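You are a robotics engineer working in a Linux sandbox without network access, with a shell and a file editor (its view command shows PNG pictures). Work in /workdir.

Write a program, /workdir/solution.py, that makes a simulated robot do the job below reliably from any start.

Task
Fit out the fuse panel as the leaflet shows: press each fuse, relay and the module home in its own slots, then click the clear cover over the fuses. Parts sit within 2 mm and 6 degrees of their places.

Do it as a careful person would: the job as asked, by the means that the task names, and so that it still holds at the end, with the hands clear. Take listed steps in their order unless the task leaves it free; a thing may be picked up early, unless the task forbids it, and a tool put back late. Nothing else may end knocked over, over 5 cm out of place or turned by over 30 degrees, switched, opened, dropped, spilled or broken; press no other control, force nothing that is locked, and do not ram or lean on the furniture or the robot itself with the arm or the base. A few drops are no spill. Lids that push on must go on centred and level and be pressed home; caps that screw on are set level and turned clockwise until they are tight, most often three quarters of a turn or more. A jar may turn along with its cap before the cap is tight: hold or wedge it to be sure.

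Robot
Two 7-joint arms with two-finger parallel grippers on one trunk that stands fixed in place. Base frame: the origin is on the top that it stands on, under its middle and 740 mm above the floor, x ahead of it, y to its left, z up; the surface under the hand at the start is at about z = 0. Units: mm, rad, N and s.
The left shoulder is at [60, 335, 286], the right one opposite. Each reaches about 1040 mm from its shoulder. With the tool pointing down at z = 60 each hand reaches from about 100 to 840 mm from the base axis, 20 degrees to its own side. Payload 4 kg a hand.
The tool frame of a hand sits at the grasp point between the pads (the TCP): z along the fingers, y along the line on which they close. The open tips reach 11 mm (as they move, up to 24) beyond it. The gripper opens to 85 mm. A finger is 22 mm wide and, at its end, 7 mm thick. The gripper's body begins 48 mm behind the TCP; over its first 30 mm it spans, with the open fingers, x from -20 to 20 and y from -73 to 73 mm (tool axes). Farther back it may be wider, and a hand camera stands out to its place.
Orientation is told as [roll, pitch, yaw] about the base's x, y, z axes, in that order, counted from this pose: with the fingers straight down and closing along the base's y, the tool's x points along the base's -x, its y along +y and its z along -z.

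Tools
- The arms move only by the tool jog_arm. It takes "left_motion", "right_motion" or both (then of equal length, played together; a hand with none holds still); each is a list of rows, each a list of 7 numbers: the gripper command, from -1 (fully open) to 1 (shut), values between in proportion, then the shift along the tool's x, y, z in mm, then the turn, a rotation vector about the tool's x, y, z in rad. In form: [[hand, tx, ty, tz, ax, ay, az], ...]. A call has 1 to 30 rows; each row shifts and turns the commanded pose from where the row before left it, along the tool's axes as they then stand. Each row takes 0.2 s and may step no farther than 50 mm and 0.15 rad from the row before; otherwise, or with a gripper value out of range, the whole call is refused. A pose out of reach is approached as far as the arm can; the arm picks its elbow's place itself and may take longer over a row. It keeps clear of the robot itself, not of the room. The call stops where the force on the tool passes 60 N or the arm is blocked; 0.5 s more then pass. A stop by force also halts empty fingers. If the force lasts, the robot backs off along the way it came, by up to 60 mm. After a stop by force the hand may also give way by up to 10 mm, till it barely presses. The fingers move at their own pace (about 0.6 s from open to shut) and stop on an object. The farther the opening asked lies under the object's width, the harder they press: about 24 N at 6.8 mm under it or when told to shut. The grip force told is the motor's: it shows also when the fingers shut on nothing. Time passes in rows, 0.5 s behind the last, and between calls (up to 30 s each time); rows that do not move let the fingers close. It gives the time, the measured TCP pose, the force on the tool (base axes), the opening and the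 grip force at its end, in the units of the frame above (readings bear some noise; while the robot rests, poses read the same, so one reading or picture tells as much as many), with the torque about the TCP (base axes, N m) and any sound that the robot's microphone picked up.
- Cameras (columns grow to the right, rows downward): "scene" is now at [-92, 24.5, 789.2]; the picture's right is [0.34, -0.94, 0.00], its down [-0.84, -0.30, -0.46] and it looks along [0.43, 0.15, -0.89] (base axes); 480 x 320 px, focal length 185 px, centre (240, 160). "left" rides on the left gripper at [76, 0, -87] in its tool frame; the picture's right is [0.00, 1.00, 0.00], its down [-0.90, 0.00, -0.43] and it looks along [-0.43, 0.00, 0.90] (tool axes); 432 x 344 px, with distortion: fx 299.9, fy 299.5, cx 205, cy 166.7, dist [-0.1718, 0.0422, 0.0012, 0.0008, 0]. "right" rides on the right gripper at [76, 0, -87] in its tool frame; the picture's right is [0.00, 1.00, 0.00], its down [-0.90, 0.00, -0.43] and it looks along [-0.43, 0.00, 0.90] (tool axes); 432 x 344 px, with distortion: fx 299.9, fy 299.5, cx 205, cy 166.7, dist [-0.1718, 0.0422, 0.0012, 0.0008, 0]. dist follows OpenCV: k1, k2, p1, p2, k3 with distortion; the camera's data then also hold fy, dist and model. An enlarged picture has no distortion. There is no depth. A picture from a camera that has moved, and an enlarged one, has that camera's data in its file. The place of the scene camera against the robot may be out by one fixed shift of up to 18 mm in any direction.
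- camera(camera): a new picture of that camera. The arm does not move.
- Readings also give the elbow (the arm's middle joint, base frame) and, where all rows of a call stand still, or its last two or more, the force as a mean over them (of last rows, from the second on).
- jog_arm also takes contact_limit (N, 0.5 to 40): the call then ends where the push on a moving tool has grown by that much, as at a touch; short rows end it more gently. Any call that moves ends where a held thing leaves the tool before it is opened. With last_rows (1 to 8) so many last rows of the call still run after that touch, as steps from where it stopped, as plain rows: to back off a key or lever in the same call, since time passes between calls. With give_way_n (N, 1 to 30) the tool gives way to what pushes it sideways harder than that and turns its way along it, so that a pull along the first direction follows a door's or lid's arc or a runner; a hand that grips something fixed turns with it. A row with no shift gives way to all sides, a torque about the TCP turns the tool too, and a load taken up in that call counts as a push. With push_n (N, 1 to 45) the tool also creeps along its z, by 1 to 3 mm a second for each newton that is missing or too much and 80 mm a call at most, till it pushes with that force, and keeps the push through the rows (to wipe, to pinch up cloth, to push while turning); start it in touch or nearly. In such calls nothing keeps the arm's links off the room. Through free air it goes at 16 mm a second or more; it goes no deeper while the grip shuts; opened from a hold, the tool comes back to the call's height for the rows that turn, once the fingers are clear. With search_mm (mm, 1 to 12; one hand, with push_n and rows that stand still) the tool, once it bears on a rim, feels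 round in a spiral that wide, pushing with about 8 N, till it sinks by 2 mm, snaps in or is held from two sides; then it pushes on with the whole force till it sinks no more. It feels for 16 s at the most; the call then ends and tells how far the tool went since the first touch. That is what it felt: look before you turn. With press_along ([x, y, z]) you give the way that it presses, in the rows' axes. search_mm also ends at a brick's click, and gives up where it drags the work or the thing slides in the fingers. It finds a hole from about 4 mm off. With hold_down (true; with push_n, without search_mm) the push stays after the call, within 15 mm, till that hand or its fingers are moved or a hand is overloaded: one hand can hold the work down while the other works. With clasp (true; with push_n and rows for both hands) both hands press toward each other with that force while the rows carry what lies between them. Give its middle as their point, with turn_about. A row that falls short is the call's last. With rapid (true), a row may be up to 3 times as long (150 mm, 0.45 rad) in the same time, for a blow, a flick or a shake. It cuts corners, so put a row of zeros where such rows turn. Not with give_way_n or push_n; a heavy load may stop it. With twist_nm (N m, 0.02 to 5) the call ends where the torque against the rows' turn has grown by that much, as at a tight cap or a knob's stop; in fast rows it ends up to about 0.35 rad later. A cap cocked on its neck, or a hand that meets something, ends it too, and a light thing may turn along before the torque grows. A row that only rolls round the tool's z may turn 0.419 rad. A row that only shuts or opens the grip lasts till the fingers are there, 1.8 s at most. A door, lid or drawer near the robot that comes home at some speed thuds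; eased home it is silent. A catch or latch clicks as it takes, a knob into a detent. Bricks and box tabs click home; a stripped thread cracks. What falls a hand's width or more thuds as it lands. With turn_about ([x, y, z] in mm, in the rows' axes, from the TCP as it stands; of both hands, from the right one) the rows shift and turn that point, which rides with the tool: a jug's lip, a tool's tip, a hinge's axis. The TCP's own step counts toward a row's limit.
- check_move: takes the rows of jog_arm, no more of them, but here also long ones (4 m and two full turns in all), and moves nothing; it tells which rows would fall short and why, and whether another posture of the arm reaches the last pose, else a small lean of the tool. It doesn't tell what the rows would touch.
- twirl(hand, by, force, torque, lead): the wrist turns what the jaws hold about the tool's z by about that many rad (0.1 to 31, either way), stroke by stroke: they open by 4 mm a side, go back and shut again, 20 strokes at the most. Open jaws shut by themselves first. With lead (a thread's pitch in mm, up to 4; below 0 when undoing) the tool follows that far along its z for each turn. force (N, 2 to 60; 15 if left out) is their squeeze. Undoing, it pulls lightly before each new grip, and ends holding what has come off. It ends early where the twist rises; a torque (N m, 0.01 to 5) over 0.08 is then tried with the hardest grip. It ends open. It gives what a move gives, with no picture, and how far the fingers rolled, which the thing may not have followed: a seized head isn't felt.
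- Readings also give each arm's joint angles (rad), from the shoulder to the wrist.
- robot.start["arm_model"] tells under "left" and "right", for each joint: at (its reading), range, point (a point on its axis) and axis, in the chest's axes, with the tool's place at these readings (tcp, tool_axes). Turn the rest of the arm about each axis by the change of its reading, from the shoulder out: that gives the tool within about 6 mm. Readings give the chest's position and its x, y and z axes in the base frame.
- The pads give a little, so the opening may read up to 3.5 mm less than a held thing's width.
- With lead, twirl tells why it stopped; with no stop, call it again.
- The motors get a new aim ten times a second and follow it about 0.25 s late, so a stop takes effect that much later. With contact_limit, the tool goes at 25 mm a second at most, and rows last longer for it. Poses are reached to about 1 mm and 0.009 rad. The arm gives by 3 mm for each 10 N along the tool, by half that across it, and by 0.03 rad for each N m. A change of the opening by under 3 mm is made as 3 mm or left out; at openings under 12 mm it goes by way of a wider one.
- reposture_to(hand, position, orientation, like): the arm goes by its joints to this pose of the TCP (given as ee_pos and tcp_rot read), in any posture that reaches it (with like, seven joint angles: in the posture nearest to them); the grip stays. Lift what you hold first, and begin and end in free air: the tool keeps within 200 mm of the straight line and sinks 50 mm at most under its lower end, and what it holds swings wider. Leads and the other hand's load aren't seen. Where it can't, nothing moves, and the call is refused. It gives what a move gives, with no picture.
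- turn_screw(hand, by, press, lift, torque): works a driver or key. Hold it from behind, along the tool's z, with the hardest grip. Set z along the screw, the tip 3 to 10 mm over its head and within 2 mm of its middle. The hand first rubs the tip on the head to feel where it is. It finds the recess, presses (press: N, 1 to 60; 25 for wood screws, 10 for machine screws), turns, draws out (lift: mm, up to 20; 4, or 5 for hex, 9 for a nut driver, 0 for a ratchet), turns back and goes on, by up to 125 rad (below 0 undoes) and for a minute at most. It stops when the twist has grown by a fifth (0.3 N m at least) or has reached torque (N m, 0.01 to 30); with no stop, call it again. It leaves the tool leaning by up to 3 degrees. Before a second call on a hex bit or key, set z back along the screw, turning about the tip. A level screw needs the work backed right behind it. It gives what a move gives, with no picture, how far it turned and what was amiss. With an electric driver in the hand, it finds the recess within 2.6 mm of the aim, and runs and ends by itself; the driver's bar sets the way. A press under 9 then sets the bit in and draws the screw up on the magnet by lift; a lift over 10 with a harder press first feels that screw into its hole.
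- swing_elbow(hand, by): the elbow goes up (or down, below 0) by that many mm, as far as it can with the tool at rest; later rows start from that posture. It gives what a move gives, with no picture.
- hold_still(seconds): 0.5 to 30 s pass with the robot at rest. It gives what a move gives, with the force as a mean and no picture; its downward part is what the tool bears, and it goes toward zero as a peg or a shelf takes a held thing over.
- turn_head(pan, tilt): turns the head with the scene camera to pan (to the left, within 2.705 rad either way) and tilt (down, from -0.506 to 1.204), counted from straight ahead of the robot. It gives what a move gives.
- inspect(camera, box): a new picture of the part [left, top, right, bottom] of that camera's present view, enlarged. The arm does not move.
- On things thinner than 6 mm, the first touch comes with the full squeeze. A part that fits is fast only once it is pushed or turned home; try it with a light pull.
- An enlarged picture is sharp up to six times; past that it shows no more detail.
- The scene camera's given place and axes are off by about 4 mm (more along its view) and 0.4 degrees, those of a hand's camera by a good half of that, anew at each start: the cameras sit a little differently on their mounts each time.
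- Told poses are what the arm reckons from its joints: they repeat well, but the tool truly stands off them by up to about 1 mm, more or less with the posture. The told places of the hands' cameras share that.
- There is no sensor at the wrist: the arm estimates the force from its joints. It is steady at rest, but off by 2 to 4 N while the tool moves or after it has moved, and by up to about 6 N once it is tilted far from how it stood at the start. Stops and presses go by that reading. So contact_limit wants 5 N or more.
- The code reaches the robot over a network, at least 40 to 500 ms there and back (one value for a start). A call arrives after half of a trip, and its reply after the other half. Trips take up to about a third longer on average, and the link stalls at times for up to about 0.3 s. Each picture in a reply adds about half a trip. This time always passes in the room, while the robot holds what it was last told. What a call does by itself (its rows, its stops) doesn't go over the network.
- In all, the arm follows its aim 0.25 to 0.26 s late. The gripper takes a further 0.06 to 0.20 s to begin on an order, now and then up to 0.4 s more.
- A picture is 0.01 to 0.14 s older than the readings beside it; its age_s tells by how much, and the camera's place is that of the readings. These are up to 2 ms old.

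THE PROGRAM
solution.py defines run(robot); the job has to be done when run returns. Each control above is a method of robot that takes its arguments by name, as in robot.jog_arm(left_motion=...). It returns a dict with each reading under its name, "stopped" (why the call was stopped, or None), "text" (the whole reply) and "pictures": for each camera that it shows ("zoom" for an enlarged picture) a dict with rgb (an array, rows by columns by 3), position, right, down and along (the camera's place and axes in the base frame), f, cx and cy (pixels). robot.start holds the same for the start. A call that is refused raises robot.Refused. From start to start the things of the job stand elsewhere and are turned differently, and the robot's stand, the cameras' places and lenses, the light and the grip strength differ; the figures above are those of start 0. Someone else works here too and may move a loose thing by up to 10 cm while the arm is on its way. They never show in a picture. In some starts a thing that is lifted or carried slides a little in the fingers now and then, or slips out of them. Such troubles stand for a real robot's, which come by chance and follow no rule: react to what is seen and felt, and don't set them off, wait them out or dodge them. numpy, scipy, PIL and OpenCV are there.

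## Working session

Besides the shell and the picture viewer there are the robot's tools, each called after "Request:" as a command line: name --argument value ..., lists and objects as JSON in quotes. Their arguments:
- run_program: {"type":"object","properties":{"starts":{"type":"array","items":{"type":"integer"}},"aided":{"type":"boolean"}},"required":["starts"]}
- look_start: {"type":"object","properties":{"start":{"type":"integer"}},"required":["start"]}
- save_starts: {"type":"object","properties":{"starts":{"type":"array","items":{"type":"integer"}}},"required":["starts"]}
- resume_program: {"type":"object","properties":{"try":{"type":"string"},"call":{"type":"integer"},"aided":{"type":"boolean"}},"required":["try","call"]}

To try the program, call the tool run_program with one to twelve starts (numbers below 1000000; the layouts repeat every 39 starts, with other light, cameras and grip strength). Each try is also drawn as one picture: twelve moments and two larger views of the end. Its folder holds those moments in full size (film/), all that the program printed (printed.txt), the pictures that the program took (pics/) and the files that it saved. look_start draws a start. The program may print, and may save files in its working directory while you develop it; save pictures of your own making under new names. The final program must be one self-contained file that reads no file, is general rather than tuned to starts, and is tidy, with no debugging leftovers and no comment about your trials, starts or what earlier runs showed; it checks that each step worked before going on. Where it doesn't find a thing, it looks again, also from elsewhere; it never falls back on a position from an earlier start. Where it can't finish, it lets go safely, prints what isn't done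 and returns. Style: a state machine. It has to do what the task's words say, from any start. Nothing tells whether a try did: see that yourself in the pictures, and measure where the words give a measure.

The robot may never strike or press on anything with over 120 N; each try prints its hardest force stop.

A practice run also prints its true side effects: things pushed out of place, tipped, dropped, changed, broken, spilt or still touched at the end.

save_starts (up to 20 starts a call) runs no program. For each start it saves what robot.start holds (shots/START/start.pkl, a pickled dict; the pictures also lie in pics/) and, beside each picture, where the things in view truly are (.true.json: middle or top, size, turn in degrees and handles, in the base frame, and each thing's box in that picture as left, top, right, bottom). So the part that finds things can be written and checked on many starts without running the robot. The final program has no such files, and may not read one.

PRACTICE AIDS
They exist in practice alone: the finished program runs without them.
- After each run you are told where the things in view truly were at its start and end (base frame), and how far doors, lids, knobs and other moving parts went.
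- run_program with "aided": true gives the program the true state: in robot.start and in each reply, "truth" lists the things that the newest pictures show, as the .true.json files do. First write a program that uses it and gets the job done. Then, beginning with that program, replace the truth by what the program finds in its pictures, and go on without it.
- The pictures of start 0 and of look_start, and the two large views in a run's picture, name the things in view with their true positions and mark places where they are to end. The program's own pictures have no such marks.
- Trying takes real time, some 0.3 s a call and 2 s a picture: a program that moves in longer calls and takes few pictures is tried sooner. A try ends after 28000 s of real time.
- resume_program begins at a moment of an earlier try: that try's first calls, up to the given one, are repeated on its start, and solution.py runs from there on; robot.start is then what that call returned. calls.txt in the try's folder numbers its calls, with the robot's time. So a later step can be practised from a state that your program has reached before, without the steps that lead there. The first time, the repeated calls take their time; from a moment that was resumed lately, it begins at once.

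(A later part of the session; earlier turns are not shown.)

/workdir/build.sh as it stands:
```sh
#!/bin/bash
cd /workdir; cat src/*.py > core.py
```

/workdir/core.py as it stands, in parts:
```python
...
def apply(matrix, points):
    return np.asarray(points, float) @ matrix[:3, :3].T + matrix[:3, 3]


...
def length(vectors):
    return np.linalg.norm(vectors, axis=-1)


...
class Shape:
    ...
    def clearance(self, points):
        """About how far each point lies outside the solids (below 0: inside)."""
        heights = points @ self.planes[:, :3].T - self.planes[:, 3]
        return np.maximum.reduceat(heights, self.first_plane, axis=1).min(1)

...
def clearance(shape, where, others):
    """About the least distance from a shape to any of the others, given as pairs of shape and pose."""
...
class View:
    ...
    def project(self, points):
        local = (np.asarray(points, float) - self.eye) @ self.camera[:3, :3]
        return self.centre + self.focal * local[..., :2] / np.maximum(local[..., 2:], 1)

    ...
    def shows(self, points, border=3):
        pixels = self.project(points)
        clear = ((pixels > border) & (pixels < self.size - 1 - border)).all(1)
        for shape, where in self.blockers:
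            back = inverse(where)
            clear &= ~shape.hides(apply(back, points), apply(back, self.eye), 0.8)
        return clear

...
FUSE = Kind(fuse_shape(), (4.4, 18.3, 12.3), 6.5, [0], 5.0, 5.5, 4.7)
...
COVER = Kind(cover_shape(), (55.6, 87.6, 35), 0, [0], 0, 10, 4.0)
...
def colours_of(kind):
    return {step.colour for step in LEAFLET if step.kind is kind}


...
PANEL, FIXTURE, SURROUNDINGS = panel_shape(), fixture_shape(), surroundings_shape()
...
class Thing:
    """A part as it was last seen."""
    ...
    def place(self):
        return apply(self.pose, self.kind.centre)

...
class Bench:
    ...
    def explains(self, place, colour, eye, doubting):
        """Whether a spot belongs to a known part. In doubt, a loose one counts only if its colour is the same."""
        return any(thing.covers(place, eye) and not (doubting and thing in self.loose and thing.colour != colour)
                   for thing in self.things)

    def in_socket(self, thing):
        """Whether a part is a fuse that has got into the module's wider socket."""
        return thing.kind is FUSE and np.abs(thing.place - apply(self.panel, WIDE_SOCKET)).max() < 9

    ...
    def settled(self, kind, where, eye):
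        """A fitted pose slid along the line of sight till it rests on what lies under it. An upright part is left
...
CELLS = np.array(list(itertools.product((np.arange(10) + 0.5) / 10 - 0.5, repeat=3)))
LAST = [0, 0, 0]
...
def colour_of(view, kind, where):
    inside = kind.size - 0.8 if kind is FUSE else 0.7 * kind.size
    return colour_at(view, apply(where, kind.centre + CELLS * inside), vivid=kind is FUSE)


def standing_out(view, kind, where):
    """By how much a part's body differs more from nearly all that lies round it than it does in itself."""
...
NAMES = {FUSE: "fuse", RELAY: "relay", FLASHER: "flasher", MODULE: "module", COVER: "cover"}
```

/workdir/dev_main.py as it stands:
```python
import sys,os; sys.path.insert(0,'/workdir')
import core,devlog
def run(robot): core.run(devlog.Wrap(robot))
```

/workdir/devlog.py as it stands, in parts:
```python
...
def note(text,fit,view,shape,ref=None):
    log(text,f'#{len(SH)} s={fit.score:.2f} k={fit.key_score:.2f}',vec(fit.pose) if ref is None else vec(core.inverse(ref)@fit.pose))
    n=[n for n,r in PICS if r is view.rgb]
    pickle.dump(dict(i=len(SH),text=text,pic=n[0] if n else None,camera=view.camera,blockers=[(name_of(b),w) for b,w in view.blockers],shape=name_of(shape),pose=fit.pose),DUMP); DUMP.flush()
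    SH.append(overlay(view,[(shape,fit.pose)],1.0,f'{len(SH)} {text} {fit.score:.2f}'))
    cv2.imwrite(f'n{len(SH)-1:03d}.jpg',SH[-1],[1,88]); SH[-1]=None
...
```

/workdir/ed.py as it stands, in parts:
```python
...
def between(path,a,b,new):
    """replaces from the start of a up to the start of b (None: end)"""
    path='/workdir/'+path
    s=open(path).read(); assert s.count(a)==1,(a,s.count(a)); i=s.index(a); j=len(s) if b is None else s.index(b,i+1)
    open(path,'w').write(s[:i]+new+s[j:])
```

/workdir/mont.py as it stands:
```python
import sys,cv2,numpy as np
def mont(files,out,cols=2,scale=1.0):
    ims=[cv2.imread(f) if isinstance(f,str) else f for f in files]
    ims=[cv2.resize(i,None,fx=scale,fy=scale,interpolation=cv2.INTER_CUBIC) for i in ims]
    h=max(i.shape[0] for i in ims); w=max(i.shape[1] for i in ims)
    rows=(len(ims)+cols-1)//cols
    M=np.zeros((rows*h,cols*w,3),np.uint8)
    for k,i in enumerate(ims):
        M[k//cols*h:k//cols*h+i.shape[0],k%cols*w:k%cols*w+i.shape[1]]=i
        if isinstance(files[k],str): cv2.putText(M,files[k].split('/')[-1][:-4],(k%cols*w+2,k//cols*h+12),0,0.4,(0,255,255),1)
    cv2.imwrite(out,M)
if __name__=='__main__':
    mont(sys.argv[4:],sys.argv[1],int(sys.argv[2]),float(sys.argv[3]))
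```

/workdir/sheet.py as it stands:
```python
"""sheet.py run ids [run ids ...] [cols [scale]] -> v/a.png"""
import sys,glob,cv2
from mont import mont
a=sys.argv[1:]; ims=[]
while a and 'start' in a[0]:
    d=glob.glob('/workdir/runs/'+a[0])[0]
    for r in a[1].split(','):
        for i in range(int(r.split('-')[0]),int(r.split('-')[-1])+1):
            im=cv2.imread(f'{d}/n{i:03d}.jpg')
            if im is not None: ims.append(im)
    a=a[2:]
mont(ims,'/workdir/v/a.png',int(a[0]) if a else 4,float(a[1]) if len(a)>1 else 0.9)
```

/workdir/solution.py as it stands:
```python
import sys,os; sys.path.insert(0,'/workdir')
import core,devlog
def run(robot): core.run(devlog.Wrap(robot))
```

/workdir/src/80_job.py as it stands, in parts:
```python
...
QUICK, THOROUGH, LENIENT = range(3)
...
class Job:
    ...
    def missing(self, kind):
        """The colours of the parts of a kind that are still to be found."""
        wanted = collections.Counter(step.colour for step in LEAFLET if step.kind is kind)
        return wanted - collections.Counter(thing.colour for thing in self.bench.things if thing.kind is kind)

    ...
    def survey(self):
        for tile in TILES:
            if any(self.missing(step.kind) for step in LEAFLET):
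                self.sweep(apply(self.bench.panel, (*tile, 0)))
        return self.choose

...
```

```bash
cd /workdir && grep 'orange' runs/040_start24/log.txt | grep -v '=====\|SETBACK' | cut -c1-130 | head -50; grep -h 'FOUND fuse blue' runs/040_start24/log.txt | cut -c1-130
```

```text
[35] FOUND module orange [ 21.22   0.67 221.  ] p=0.55 [377. 345.  13.] #8 s=0.83 k=0.61 [399.02 343.62  12.02  -0.55 -90.94  -1.6
[211] no fuse orange [ 31.73   0.68 154.  ] p=0.00 [210. 495.  10.] #53 s=0.50 k=0.00 [217.91 494.01   3.78 -87.92   5.7  156.85]
[212] no fuse orange [ 35.26   0.46 248.  ] p=-0.01 [127. 507.   3.] #54 s=0.78 k=0.89 [123.83 501.81   4.83 -52.49  75.04  54.67]
[213] no fuse orange [ 10.15   0.61 106.  ] p=0.38 [215. 312.   6.] #55 s=0.68 k=0.00 [ 220.33  313.37    7.96 -123.94   -0.34  13
[232] no cover orange [ 34.81   0.76 173.  ] p=0.43 [364. 342.  20.] #71 s=0.42 k=0.79 [ 367.7   341.83   37.8  -173.99   -3.98   
[235] no cover orange [ 34.58   0.45 131.  ] p=-0.56 [353. 356.  14.] #74 s=0.29 k=0.67 [357.84 356.05  -2.81   1.56 -15.66  -0.78
[244] no fuse orange [ 20.26   0.47 165.  ] p=0.16 [405. 358.  23.] #80 s=0.48 k=0.24 [ 410.9   354.53   19.17 -123.59   -4.49  12
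[245] no fuse orange [ 22.75   0.78 197.  ] p=-0.01 [396. 320.  13.] #81 s=0.44 k=0.18 [396.08 319.94   6.38  -0.22   4.45 178.51]
[246] no fuse orange [13.12  0.62 52.  ] p=-0.04 [328. 352.   7.] #82 s=0.41 k=0.61 [328.21 346.19   7.41 -72.22  67.96  66.55]
[267] FOUND fuse orange [ 33.57   0.62 114.5 ] p=0.23 [295. 109.  21.] #97 s=0.63 k=0.79 [295.37 109.15  23.72 -46.46  46.49  81.0
[270] no cover orange [ 37.78   0.45 181.  ] p=0.08 [373. 154.  19.] #100 s=0.44 k=0.42 [ 373.38  153.93    0.04   -0.35    2.56 -
[296] no fuse orange [32.94  0.66 77.  ] p=0.01 [377. 157.  17.] #108 s=0.58 k=0.00 [370.56 158.5   14.01  -1.06  90.09  -0.48]
[297] no fuse orange [ 38.46   0.44 179.  ] p=-0.02 [295. 161.  17.] #109 s=0.30 k=0.29 [295.56 166.67  16.75  67.57  68.76 -70.81
[299] no fuse orange [ 33.43   0.6  116.  ] p=0.15 [228. 164.  16.] #111 s=0.44 k=0.00 [226.91 163.11   9.62  -5.94   6.29   3.  ]
[300] no fuse orange [ 33.53   0.6  113.  ] p=0.15 [235. 112.  13.] #112 s=0.57 k=0.00 [234.84 109.22   7.64 -20.75  23.    88.98]
[302] no fuse orange [ 33.75   0.62 104.  ] p=0.12 [287. 107.  13.] #114 s=0.68 k=0.00 [289.09 106.84   7.13 -31.3   -4.26 175.63]
[312] no fuse orange [36.   0.7 64. ] p=0.09 [376. 156.  17.] #121 s=0.49 k=0.00 [370.56 157.56  14.19   0.69  87.26   0.59]
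[313] no fuse orange [ 33.86   0.61 115.  ] p=0.15 [227. 106.  13.] #122 s=0.54 k=0.00 [ 229.09  105.28    6.83   26.53   -4.67 -1
[314] no fuse orange [ 33.33   0.63 115.  ] p=0.32 [236. 166.  22.] #123 s=0.51 k=0.80 [235.84 169.4   20.38  36.85  52.03 -79.52]
[316] no fuse orange [ 33.64   0.63 104.  ] p=0.21 [295. 109.  20.] #125 s=0.39 k=0.28 [295.41 103.56  22.91 -93.08  92.31  59.06]
[383] no fuse orange [32.22  0.66 82.  ] p=-0.00 [293. 163.  17.] #135 s=0.36 k=0.59 [292.7  169.19  16.51  69.03  67.88 -68.41]
[384] no fuse orange [31.7   0.63 84.  ] p=0.00 [301. 107.   9.] #136 s=0.71 k=0.00 [303.19 106.56   2.97 -29.68   7.89 175.98]
[387] no fuse orange [32.14  0.67 84.  ] p=0.17 [238. 110.  15.] #139 s=0.54 k=0.00 [238.41 110.44   9.35   7.56  -2.64   1.58]
[388] no fuse orange [30.94  0.67 96.  ] p=0.07 [237. 167.  20.] #140 s=0.43 k=0.29 [ 236.91  167.36   27.84 -179.84   -0.03    2.
[389] no fuse orange [ 31.2    0.64 118.  ] p=0.00 [356. 109.   3.] #141 s=0.25 k=0.48 [355.55 114.86   3.06  67.13  71.11 -70.86]
[390] no fuse orange [ 32.17   0.64 108.  ] p=-0.02 [355. 179.   3.] #142 s=0.28 k=0.69 [355.69 185.     2.66  67.17  71.58 -71.16
[394] no fuse orange [ 30.88   0.67 102.  ] p=0.36 [297. 167.  17.] #143 s=0.66 k=0.00 [299.28 168.24  11.26   8.27 -25.69   1.93]
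[395] no fuse orange [30.94  0.67 96.  ] p=0.32 [297. 106.  16.] #144 s=0.84 k=0.00 [299.74 104.44  10.91 -36.51  21.85 171.19]
[396] no fuse orange [ 31.71   0.65 108.  ] p=0.34 [236. 107.  12.] #145 s=0.59 k=0.00 [233.14 107.55   6.37   1.49  32.91   0.96]
[397] no fuse orange [ 31.27   0.66 108.  ] p=0.26 [230. 174.  14.] #146 s=0.52 k=0.00 [230.6  175.67   7.99   3.24 -14.1   88.23]
[398] no fuse orange [ 31.46   0.64 128.  ] p=0.04 [355. 108.   3.] #147 s=0.28 k=0.52 [355.1  113.73   3.11  68.13  71.42 -68.65]
[399] no fuse orange [ 31.27   0.63 112.  ] p=0.17 [370. 156.  23.] #148 s=0.50 k=0.00 [ 375.77  157.43   17.42   78.25   14.2  -1
[400] no fuse orange [ 31.14   0.63 125.  ] p=-0.02 [355. 178.   3.] #149 s=0.30 k=0.74 [355.31 184.22   2.72  67.92  70.4  -70.45
[404] no fuse orange [ 31.27   0.63 112.  ] p=-0.00 [292. 174.  17.] #150 s=0.23 k=0.38 [291.75 168.2   18.57 -68.77  74.86  67.08
[406] no fuse orange [ 34.15   0.55 111.5 ] p=0.13 [230. 101.  14.] #152 s=0.53 k=0.00 [231.15  97.42   8.58 -34.    20.7   89.28]
[407] no fuse orange [32.14  0.69 81.  ] p=0.18 [238. 171.  16.] #153 s=0.51 k=0.00 [ 238.19  171.74    9.47    6.68    9.53 -177.
[409] no fuse orange [ 31.67   0.67 107.  ] p=0.26 [296. 112.  21.] #155 s=0.69 k=0.00 [299.46 110.02  16.01 -53.82  25.38 166.79]
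[413] no fuse orange [ 30.88   0.65 105.  ] p=0.24 [371. 139.  17.] #159 s=0.41 k=0.00 [ 377.18  139.05   17.33 -129.39   -2.21  1
[414] no fuse orange [ 31.35   0.65 120.  ] p=0.00 [354. 114.   5.] #160 s=0.45 k=0.00 [ 359.37  116.01    5.05 -113.42  -19.96  1
[415] no fuse orange [ 31.67   0.64 113.  ] p=0.25 [371. 160.  17.] #161 s=0.47 k=0.00 [ 377.4   160.08   17.05 -129.61   -1.7   1
[424] no fuse orange [ 32.16   0.46 106.5 ] p=-0.02 [402. 332.  16.] #164 s=0.47 k=0.22 [402.32 331.15   9.9   -4.32  -6.71  -2.87
[463] no fuse orange [ 22.76   0.78 186.  ] p=-0.00 [396. 320.  13.] #178 s=0.45 k=0.23 [395.9  320.51   6.42   1.01  -0.56  -1.86
[470] no fuse orange [ 31.09   0.69 160.  ] p=0.00 [212. 571.   9.] #182 s=0.67 k=0.00 [218.68 569.91   4.15 -92.93  13.18 153.3 ]
[472] no fuse orange [ 30.95   0.66 143.  ] p=0.00 [211. 497.  11.] #184 s=0.71 k=0.00 [ 219.08  496.96    4.36   96.48   10.38 -1
[473] no fuse orange [ 33.98   0.46 246.  ] p=0.00 [127. 507.   3.] #185 s=0.77 k=0.89 [123.88 501.77   4.89 -52.52  75.2   54.77]
[475] no fuse orange [ 31.55   0.67 145.  ] p=0.00 [211. 497.  10.] #187 s=0.70 k=0.00 [ 219.22  497.15    4.15   96.59   13.54 -1
[490] no fuse orange [ 30.37   0.7  233.  ] p=0.09 [127. 508.   3.] #193 s=0.74 k=0.79 [124.18 502.02   2.86 -52.78  76.03  54.69]
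[491] no fuse orange [ 31.51   0.65 137.  ] p=0.00 [216. 507.   3.] #194 s=0.46 k=0.50 [216.16 512.88   2.56  69.4   69.07 -69.46]
[492] no fuse orange [ 31.4    0.66 131.  ] p=0.05 [211. 573.   3.] #195 s=0.48 k=0.00 [ 216.92  572.95    2.67  126.91   -1.84 -1
[509] no fuse orange [30.61  0.66 74.  ] p=-0.01 [375. 156.  24.] #201 s=0.31 k=0.35 [ 374.54  149.45   23.65   -5.04 -120.65 -129
[64] FOUND fuse blue [220.63   0.73 173.  ] p=1.11 [319. 629.   3.] #19 s=0.87 k=0.88 [313.76 626.58   3.78 -24.46  82.61  23.43]
[618] FOUND fuse blue [214.5    0.37  53.5 ] p=0.05 [248. 291.  21.] #232 s=0.69 k=0.00 [251.69 291.4   15.64 -48.    -6.17 170.82
[1086] FOUND fuse blue [220.58   0.73 188.  ] p=1.03 [377. 612.   3.] #381 s=0.87 k=0.82 [371.85 609.38   5.6  -21.89  90.18  24.8
```

```bash
cd /workdir && grep 'orange' runs/040_start24/log.txt | grep 'FOUND\|\[12[0-9]\. 50' | cut -c1-130;  grep -n '^\[\(73[0-9]\|74[0-9]\|75[0-9]\|89[0-9]\)\]' runs/040_start24/log.txt | grep -v '\] no ' | cut -c1-140 | head -30; python sheet.py 040_start24 54,185,193,97,232,144 3 0.9
```

```text
[35] FOUND module orange [ 21.22   0.67 221.  ] p=0.55 [377. 345.  13.] #8 s=0.83 k=0.61 [399.02 343.62  12.02  -0.55 -90.94  -1.6
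[212] no fuse orange [ 35.26   0.46 248.  ] p=-0.01 [127. 507.   3.] #54 s=0.78 k=0.89 [123.83 501.81   4.83 -52.49  75.04  54.67]
[267] FOUND fuse orange [ 33.57   0.62 114.5 ] p=0.23 [295. 109.  21.] #97 s=0.63 k=0.79 [295.37 109.15  23.72 -46.46  46.49  81.0
[473] no fuse orange [ 33.98   0.46 246.  ] p=0.00 [127. 507.   3.] #185 s=0.77 k=0.89 [123.88 501.77   4.89 -52.52  75.2   54.77]
[490] no fuse orange [ 30.37   0.7  233.  ] p=0.09 [127. 508.   3.] #193 s=0.74 k=0.79 [124.18 502.02   2.86 -52.78  76.03  54.69]
[513] FOUND fuse orange [ 31.67   0.65 110.  ] p=0.28 [235. 171.  14.] #205 s=0.65 k=0.00 [234.24 169.82   7.87  -2.49  16.98  94.
[673] no fuse orange [ 32.68   0.47 238.  ] p=0.01 [127. 507.   3.] #263 s=0.79 k=0.89 [123.75 501.76   4.74 -52.43  75.34  54.87]
[703] no fuse orange [ 35.4    0.59 236.  ] p=0.03 [126. 507.   3.] #274 s=0.68 k=0.80 [124.24 500.85   1.84 -53.2   76.08  54.55]
[734] FOUND fuse orange [ 32.24   0.54 123.  ] p=0.20 [226. 167.  15.] #291 s=0.80 k=0.00 [223.34 165.74   9.54  -8.05  22.1    2.
[895] FOUND fuse orange [ 37.58   0.39 255.  ] p=-0.01 [127. 507.   3.] #340 s=0.74 k=0.89 [124.13 501.47   3.56 -53.36  76.95  54
[916] FOUND fuse orange [ 33.78   0.68 240.  ] p=0.58 [243.  -1.   3.] #342 s=0.88 k=0.86 [240.82   3.12   4.29  46.31  78.06 -48.
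341:[734] FOUND fuse orange [ 32.24   0.54 123.  ] p=0.20 [226. 167.  15.] #291 s=0.80 k=0.00 [223.34 165.74   9.54  -8.05  22.1    2.16]
342:[734] -- approach
343:[735] grasp right fetch 8.37 18.3 30.3 0.27
344:[737] -- pick
345:[739] above #292 s=0.74 k=0.00 [ 14.17   2.36   1.31   8.95 -12.13  -0.79]
346:[740] -- choose
347:[740] ===== orange fuse (DIAL 5)
348:[740] -- approach
349:[741] grasp right drag 9 0 0.0 0.0
350:[742] -- pick
351:[744] above #293 s=0.66 k=0.00 [-8.22 -0.35 -0.72 -0.08 16.37 -0.85]
352:[747] -- drag
353:[747] drag [15.  0.  0.]
354:[750] -- choose
355:[750] ===== orange fuse (DIAL 5)
356:[750] -- seek
405:[895] FOUND fuse orange [ 37.58   0.39 255.  ] p=-0.01 [127. 507.   3.] #340 s=0.74 k=0.89 [124.13 501.47   3.56 -53.36  76.95  54.2 ]
406:[895] -- approach
407:[896] grasp left fetch 6.27 18.3 30.3 0.61
408:[897] -- pick
409:[899] above #341 s=0.62 k=0.86 [-0.44  0.14  0.76  0.69  2.85  0.79]
```

View /workdir/v/a.png

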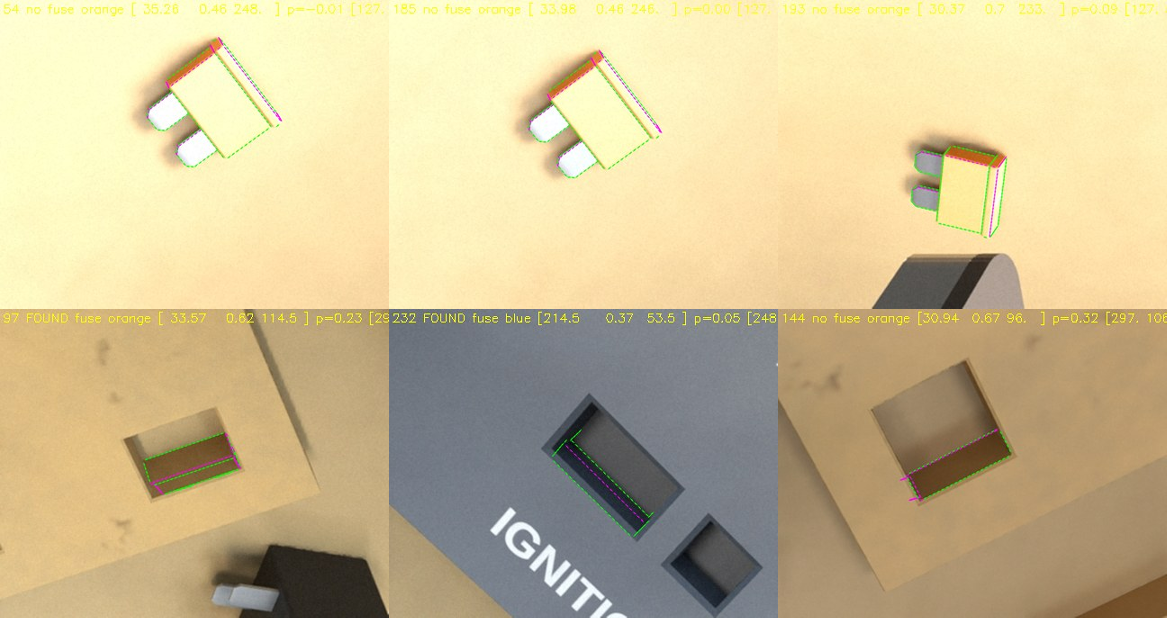

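```bash
cd /workdir && cat > st2.py <<'E'
import re,glob,numpy as np,collections
rows=[]
for f in sorted(glob.glob('runs/03[17]_start*/log.txt')+glob.glob('runs/040_start*/log.txt')):
    P=None
    for l in open(f):
        m=re.match(r'\[\d+\] panel #2 .*\[\s*(\S+)\s+(\S+)',l)
        if m: P=np.array([float(m[1]),float(m[2])])
        m=re.match(r'\[\d+\] (FOUND|no) fuse (\w+) \[\s*(\S+)\s+(\S+)\s+(\S+?)\s*\] p=(\S+) \[\s*(\S+)\s+(\S+)\s+(\S+?)\s*\] #(\d+) s=(\S+) k=(\S+)',l)
        if m and P is not None:
            rows.append((f.split('/')[1],m[1],m[2],*map(float,m.groups()[2:6]),np.round(np.array([float(m[7]),float(m[8])])-P),float(m[9]),int(m[10]),float(m[11]),float(m[12])))
print(len(rows))
print('rejected with good blades:')
for r in rows:
    if r[1]=='no' and r[-2]>0.66 and r[-1]>0.7 and r[-2]+r[-1]/2+min(r[6],.5)<=1.25: print(*r)
print('accepted without blades:')
for r in rows:
    if r[1]=='FOUND' and (r[-1]<0.5 or r[-2]<0.66): print(*r)
v=collections.defaultdict(list)
for r in rows:
    if r[1]=='FOUND' and r[-1]>0.7 and r[-2]>0.75: v[r[2]].append(r[5])
for k in v: print(k,len(v[k]),np.percentile(v[k],[0,5,25,50]))
E
python st2.py
```

```text
1974
rejected with good blades:
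037_start24 no orange 36.99 0.44 249.0 -0.01 [-147.  170.] 3.0 50 0.77 0.89
037_start24 no orange 30.18 0.73 226.0 0.05 [-147.  171.] 3.0 80 0.7 0.8
040_start24 no orange 35.26 0.46 248.0 -0.01 [-147.  170.] 3.0 54 0.78 0.89
040_start24 no orange 33.98 0.46 246.0 0.0 [-147.  170.] 3.0 185 0.77 0.89
040_start24 no orange 30.37 0.7 233.0 0.09 [-147.  171.] 3.0 193 0.74 0.79
040_start24 no orange 32.68 0.47 238.0 0.01 [-147.  170.] 3.0 263 0.79 0.89
040_start24 no orange 35.4 0.59 236.0 0.03 [-148.  170.] 3.0 274 0.68 0.8
accepted without blades:
031_start51 FOUND blue 215.9 0.6 202.0 0.15 [-147. -288.] 3.0 22 0.57 0.0
031_start51 FOUND orange 28.44 0.81 178.5 0.59 [136. -18.] 3.0 87 0.84 0.0
031_start51 FOUND orange 28.7 0.76 121.0 0.51 [ -40. -166.] 20.0 156 0.82 0.0
031_start51 FOUND orange 30.81 0.74 100.0 0.44 [  24. -231.] 26.0 291 0.65 0.0
031_start51 FOUND red 6.14 0.52 121.0 0.13 [ 59. -89.] 11.0 298 0.66 0.0
031_start51 FOUND blue 32.17 0.64 108.0 0.0 [ -54. -246.] 3.0 307 0.57 0.61
031_start51 FOUND blue 31.58 0.42 91.0 0.07 [-63. -47.] 10.0 343 0.6 0.59
031_start51 FOUND blue 90.0 0.05 167.0 0.38 [172. -25.] 31.0 384 0.59 0.81
031_start51 FOUND orange 10.85 0.67 141.0 0.37 [65. 93.] 17.0 460 0.63 0.37
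031_start51 FOUND orange 33.48 0.67 103.0 0.27 [ 103. -181.] 21.0 482 0.72 0.0
031_start51 FOUND orange 33.75 0.69 93.0 0.42 [ 104. -202.] 20.0 483 0.8 0.0
031_start51 FOUND orange 33.43 0.59 238.0 0.22 [ -45. -228.] 22.0 507 0.55 0.0
031_start53 FOUND orange 27.92 0.81 124.0 0.57 [195. 153.] 3.0 14 0.8 0.0
031_start53 FOUND blue 216.76 0.8 178.0 0.13 [-26. -50.] 29.0 16 0.7 0.0
031_start53 FOUND blue 217.01 0.91 118.0 0.29 [-23. -44.] 32.0 79 0.79 0.0
031_start53 FOUND blue 216.52 0.81 114.0 0.17 [-22. -42.] 35.0 83 0.75 0.0
031_start53 FOUND blue 218.18 0.78 184.0 0.94 [-21. -45.] 29.0 94 0.78 0.0
031_start53 FOUND blue 218.0 0.76 158.0 0.6 [-22. -47.] 29.0 124 0.83 0.0
031_start53 FOUND orange 32.83 0.7 76.0 0.28 [  23. -227.] 21.0 202 0.75 0.0
031_start53 FOUND orange 33.57 0.45 94.0 0.12 [ -38. -170.] 12.0 204 0.6 0.0
031_start53 FOUND red 6.67 0.42 106.0 0.29 [-60.  91.] 32.0 209 0.64 0.86
031_start53 FOUND blue 225.0 0.29 56.0 0.53 [ 139. -117.] 24.0 215 0.6 0.58
031_start53 FOUND orange 34.29 0.67 73.0 0.27 [  23. -171.] 20.0 290 0.64 0.0
031_start53 FOUND orange 10.19 0.63 84.0 0.22 [ -59. -105.] 9.0 292 0.56 0.2
031_start53 FOUND orange 32.07 0.63 92.0 0.16 [ -47. -234.] 13.0 301 0.71 0.0
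031_start53 FOUND blue 40.91 0.14 155.0 0.4 [171.  -3.] 31.0 393 0.61 0.81
031_start53 FOUND blue 40.0 0.14 166.0 0.4 [171.  -3.] 31.0 471 0.6 0.75
031_start55 FOUND yellow 68.33 0.16 224.0 0.08 [-129.   76.] 3.0 72 0.6 0.57
031_start58 FOUND purple 265.5 0.62 129.0 0.81 [ -52. -114.] 6.0 16 0.63 0.34
037_start25 FOUND green 138.46 0.73 125.0 1.11 [-107.  245.] 3.0 11 0.58 0.0
040_start24 FOUND orange 33.57 0.62 114.5 0.23 [  21. -228.] 21.0 97 0.63 0.79
040_start24 FOUND orange 31.67 0.65 110.0 0.28 [ -39. -166.] 14.0 205 0.65 0.0
040_start24 FOUND blue 214.5 0.37 53.5 0.05 [-26. -46.] 21.0 232 0.69 0.0
040_start24 FOUND red 4.29 0.45 31.0 0.13 [ 52. -96.] 15.0 286 0.64 0.0
040_start24 FOUND orange 32.24 0.54 123.0 0.2 [ -48. -170.] 15.0 291 0.8 0.0
040_start64 FOUND yellow 53.42 0.86 254.0 1.36 [-30. 118.] 6.0 9 0.58 0.33
040_start64 FOUND yellow 50.22 0.76 177.0 0.58 [109.  81.] 3.0 71 0.85 0.0
040_start65 FOUND red 1.57 0.79 169.0 0.66 [ 98. -20.] 3.0 31 0.63 0.41
040_start65 FOUND red 1.64 0.78 186.0 0.53 [ 98. -21.] 3.0 61 0.62 0.43
040_start65 FOUND red 1.03 0.82 143.5 0.46 [101. -21.] 7.0 164 0.71 0.22
040_start65 FOUND red 7.71 0.57 122.0 0.46 [62. 99.] 9.0 270 0.56 0.0
040_start65 FOUND blue 215.45 0.34 32.0 0.3 [-21. -46.] 32.0 313 0.81 0.0
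040_start65 FOUND red 0.4 0.76 199.0 1.11 [ 99. -20.] 3.0 346 0.73 0.48
040_start65 FOUND red 8.57 0.34 61.0 0.13 [ 42. -97.] 12.0 459 0.63 0.0
040_start65 FOUND orange 30.45 0.71 94.0 0.36 [ -42. -170.] 20.0 561 0.55 0.31
040_start65 FOUND red 7.5 0.34 70.0 0.15 [-39. -97.] 17.0 565 0.64 0.0
green 44 [ 75.    94.15 114.75 131.  ]
yellow 44 [119.   136.2  166.75 193.  ]
red 44 [110.  113.5 146.5 159.5]
purple 39 [ 85.   109.7  134.25 156.  ]
orange 46 [127.  136.5 154.  171. ]
blue 44 [124.   143.45 156.75 174.  ]
```

```bash
cd /workdir && python - <<'E'
from ed import *
between('src/65_spot.py','def colour_at(view','    hue, saturation, value =',
'''def colours_at(view, points):
    """The colours that the view shows at these points, and how vivid each is."""
    pixels = view.project(points[view.shows(points)]).round().astype(int)
    colours = view.rgb[pixels[:, 1], pixels[:, 0]].astype(float) if len(pixels) else np.zeros((1, 3))
    return colours, np.ptp(colours, axis=1) / (colours.max(1) + 150)


def colour_at(view, points, vivid=False):
    """The name of the colour that the view shows at these points, or at the most vivid of them: glare washes out
    a fuse's upper face, but not its sides."""
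    colours, vividness = colours_at(view, points)
    brightness = colours.max(1)
    if not brightness.any():
        return None
    if vivid:
        colours = colours[vividness >= np.percentile(vividness, 90)]
    else:
        colours = colours[brightness <= max(240, np.percentile(brightness, 20))]
''')
E
sed -n '/def colours_at/,/def colour_of/p' src/65_spot.py; cat ed.py; sed -n '/def identify/,/def survey/p' src/80_job.py
```

```text
def colours_at(view, points):
    """The colours that the view shows at these points, and how vivid each is."""
    pixels = view.project(points[view.shows(points)]).round().astype(int)
    colours = view.rgb[pixels[:, 1], pixels[:, 0]].astype(float) if len(pixels) else np.zeros((1, 3))
    return colours, np.ptp(colours, axis=1) / (colours.max(1) + 150)


def colour_at(view, points, vivid=False):
    """The name of the colour that the view shows at these points, or at the most vivid of them: glare washes out
    a fuse's upper face, but not its sides."""
    colours, vividness = colours_at(view, points)
    brightness = colours.max(1)
    if not brightness.any():
        return None
    if vivid:
        colours = colours[vividness >= np.percentile(vividness, 90)]
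    else:
        colours = colours[brightness <= max(240, np.percentile(brightness, 20))]
    hue, saturation, value = cv2.cvtColor(np.median(colours, 0).astype(np.float32)[None, None], cv2.COLOR_RGB2HSV)[0, 0]
    LAST[:] = hue, saturation, value
    name = min(HUES, key=lambda name: abs(wrap(np.radians(hue - HUES[name]))))
    palest = 0.42 if name == "orange" else 0.2 if name == "yellow" and vivid else 0.3
    faintest = 0.06 if vivid else 0.15
    if saturation > palest and saturation * value / (value + 150) > faintest:
        return name
    return "white" if vivid and value > 205 else "grey"


def colour_of(view, kind, where):
def sub(path,*pairs):
    path='/workdir/'+path
    s=open(path).read()
    for a,b in zip(pairs[::2],pairs[1::2]):
        assert s.count(a)==1,(path,a,s.count(a))
        s=s.replace(a,b)
    open(path,'w').write(s)
def between(path,a,b,new):
    """replaces from the start of a up to the start of b (None: end)"""
    path='/workdir/'+path
    s=open(path).read(); assert s.count(a)==1,(a,s.count(a)); i=s.index(a); j=len(s) if b is None else s.index(b,i+1)
    open(path,'w').write(s[:i]+new+s[j:])
    def identify(self, hand, place, kinds, care):
        """Takes a close look at a spot, and notes the part that it turns out to be."""
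        bench = self.bench
        doubted = [thing for thing in bench.loose if thing.covers(place, apply(hand.pose, hand.mount[:3, 3]))]
        view = hand.look(place, max(kind.radius for kind in kinds) * 1.3 + 8, bench.obstacles(place, *doubted))
        best = None
        for odd in (False, True)[:1 + (care > QUICK or FUSE in kinds)]:
            for kind in kinds:
                fit = recognise(kind, view, bench.footing(kind, view, place), odd)
                if not best or fit.merit > best[1].merit + 0.05 * odd:
                    best = kind, fit
            if best[1].score > 0.72:
                break
        kind, fit = best
        thing = Thing(kind, colour_of(view, kind, fit.pose), bench.settled(kind, fit.pose, view.eye))
        plain = standing_out(view, kind, fit.pose)
        keyed = kind is not FUSE and fit.key_score > 0.5 and (plain > 0.02 or kind is not COVER)
        sure = fit.merit + min(plain, 0.5) > 1.25 or keyed or bench.in_socket(thing)
        like_fixture = kind is FUSE and thing.colour in ("red", "orange")
        likely = plain > 0.1 and (care == LENIENT or not like_fixture)
        known = bench.explains(thing.place, thing.colour, view.eye, sure)
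        in_glare = thing.colour == "white" or thing.colour not in colours_of(kind) and fit.score > 0.75
        if in_glare and care > QUICK and kind is self.kind and fit.key_score > 0.5:
            thing.colour, likely = self.step.colour, True
        misses = sum(false.kind is kind and length(false.place - thing.place) < 6 for false in self.false_finds)
        in_fixture = kind is COVER and clearance(kind.shape, thing.pose, [(FIXTURE, bench.panel)]) < -5
        least = 0.55 if kind is FUSE or thing.colour in self.missing(kind) else 0.7 if keyed else 0.8
        good = (fit.score > least and (sure and (misses < 2 or care == LENIENT) or likely and not misses)
                and thing.colour in colours_of(kind) and not known and not in_fixture)
        note(f"{'FOUND' if good else 'no'} {NAMES[kind]} {thing.colour} {np.round(LAST, 2)} p={plain:.2f} {thing.place.round()}", fit, view, kind.shape)
        if good:
            bench.loose = [known for known in bench.loose
                           if known.kind is not kind or length(known.place - thing.place) > kind.radius / 2] + [thing]

    def survey(self):
```

```bash
cd /workdir && python - <<'E'
from ed import *
between('src/80_job.py','''        kind, fit = best
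''','    def survey(self):',
'''        kind, fit = best
        thing = Thing(kind, colour_of(view, kind, fit.pose), bench.settled(kind, fit.pose, view.eye))
        if self.believes(thing, fit, view, care):
            bench.loose = [known for known in bench.loose
                           if known.kind is not kind or length(known.place - thing.place) > kind.radius / 2] + [thing]

    def believes(self, thing, fit, view, care):
        """Whether a fit shows a part that is new. Its contacts, or its contrast to all round it, make that sure;
        the shaded walls of the holders' pockets and of the panel's sockets look much like fuses."""
        bench, kind = self.bench, thing.kind
        plain = standing_out(view, kind, fit.pose)
        vividness = np.percentile(colours_at(view, apply(fit.pose, kind.centre + CELLS * kind.size))[1], 90)
        if kind is FUSE:
            keyed = fit.score > 0.66 and fit.key_score > 0.75 or bench.in_socket(thing) and vividness > 0.17
        else:
            keyed = fit.key_score > 0.5 and (plain > 0.02 or kind is not COVER)
        sure = keyed or fit.merit + min(plain, 0.5) > 1.25
        like_fixture = kind is FUSE and (thing.colour in ("red", "orange") or bench.in_socket(thing))
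        likely = plain > 0.1 and (not like_fixture or care == LENIENT and vividness > 0.28)
        known = bench.explains(thing.place, thing.colour, view.eye, sure)
        in_glare = thing.colour == "white" or thing.colour not in colours_of(kind) and fit.score > 0.75
        if in_glare and care > QUICK and kind is self.kind and fit.key_score > 0.5:
            thing.colour, likely = self.step.colour, True
        misses = sum(false.kind is kind and length(false.place - thing.place) < 6 for false in self.false_finds)
        in_fixture = kind is COVER and clearance(kind.shape, thing.pose, [(FIXTURE, bench.panel)]) < -5
        least = 0.55 if kind is FUSE or thing.colour in self.missing(kind) else 0.7 if keyed else 0.8
        good = (fit.score > least and (sure and (misses < 2 or care == LENIENT) or likely and not misses)
                and thing.colour in colours_of(kind) and not known and not in_fixture)
        note(f"{'FOUND' if good else 'no'} {NAMES[kind]} {thing.colour} {np.round(LAST, 2)} p={plain:.2f} {thing.place.round()}", fit, view, kind.shape)
        return good

''')
E
./build.sh; cp dev_main.py solution.py; cat final.py
```

```text
"""core.py without the dev hooks -> solution.py"""
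import ast,re,subprocess
subprocess.run('./build.sh')
src=open('core.py').read(); lines=src.split('\n'); drop=set()
for n in ast.walk(ast.parse(src)):
    if isinstance(n,ast.Expr) and isinstance(n.value,ast.Call) and getattr(n.value.func,'id','') in('log','note','show'):
        drop|=set(range(n.lineno-1,n.end_lineno))
    if isinstance(n,ast.Assign) and re.match(r'(LAST|NAMES)\b',lines[n.lineno-1].strip()):
        drop|=set(range(n.lineno-1,n.end_lineno))
out='\n'.join(l for i,l in enumerate(lines) if i not in drop).rstrip()+'\n'
ast.parse(out)
for w in ('LAST','NAMES','truth','vec(','log(','note('):
    for l in out.split('\n'):
        if re.search(r'(?<![\w.])'+re.escape(w),l): print('LEFT:',l)
for i,l in enumerate(out.split('\n')):
    if len(l)>120: print('LONG',i+1,len(l),l.strip()[:80])
open('solution.py','w').write(out); print(len(out.split('\n')),'lines')
# unused names
t=ast.parse(out); words=re.findall(r'\w+',out)
import collections; c=collections.Counter(words)
for n in ast.walk(t):
    if isinstance(n,(ast.FunctionDef,ast.ClassDef)) and c[n.name]<2 and not n.name.startswith('__'): print('unused',n.name)
    if isinstance(n,ast.Name) and isinstance(n.ctx,ast.Store) and c[n.id]<2: print('unused',n.id)
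    if isinstance(n,ast.Attribute) and isinstance(n.ctx,ast.Store) and c[n.attr]<2: print('unused',n.attr)
    if isinstance(n,ast.FunctionDef):
        st={m.id for m in ast.walk(n) if isinstance(m,ast.Name) and isinstance(m.ctx,ast.Store)}|{a.arg for a in n.args.args}
        ld={m.id for m in ast.walk(n) if isinstance(m,ast.Name) and isinstance(m.ctx,ast.Load)}
        for v in st-ld-{'_','self'}: print('unused local',n.name,v)
```

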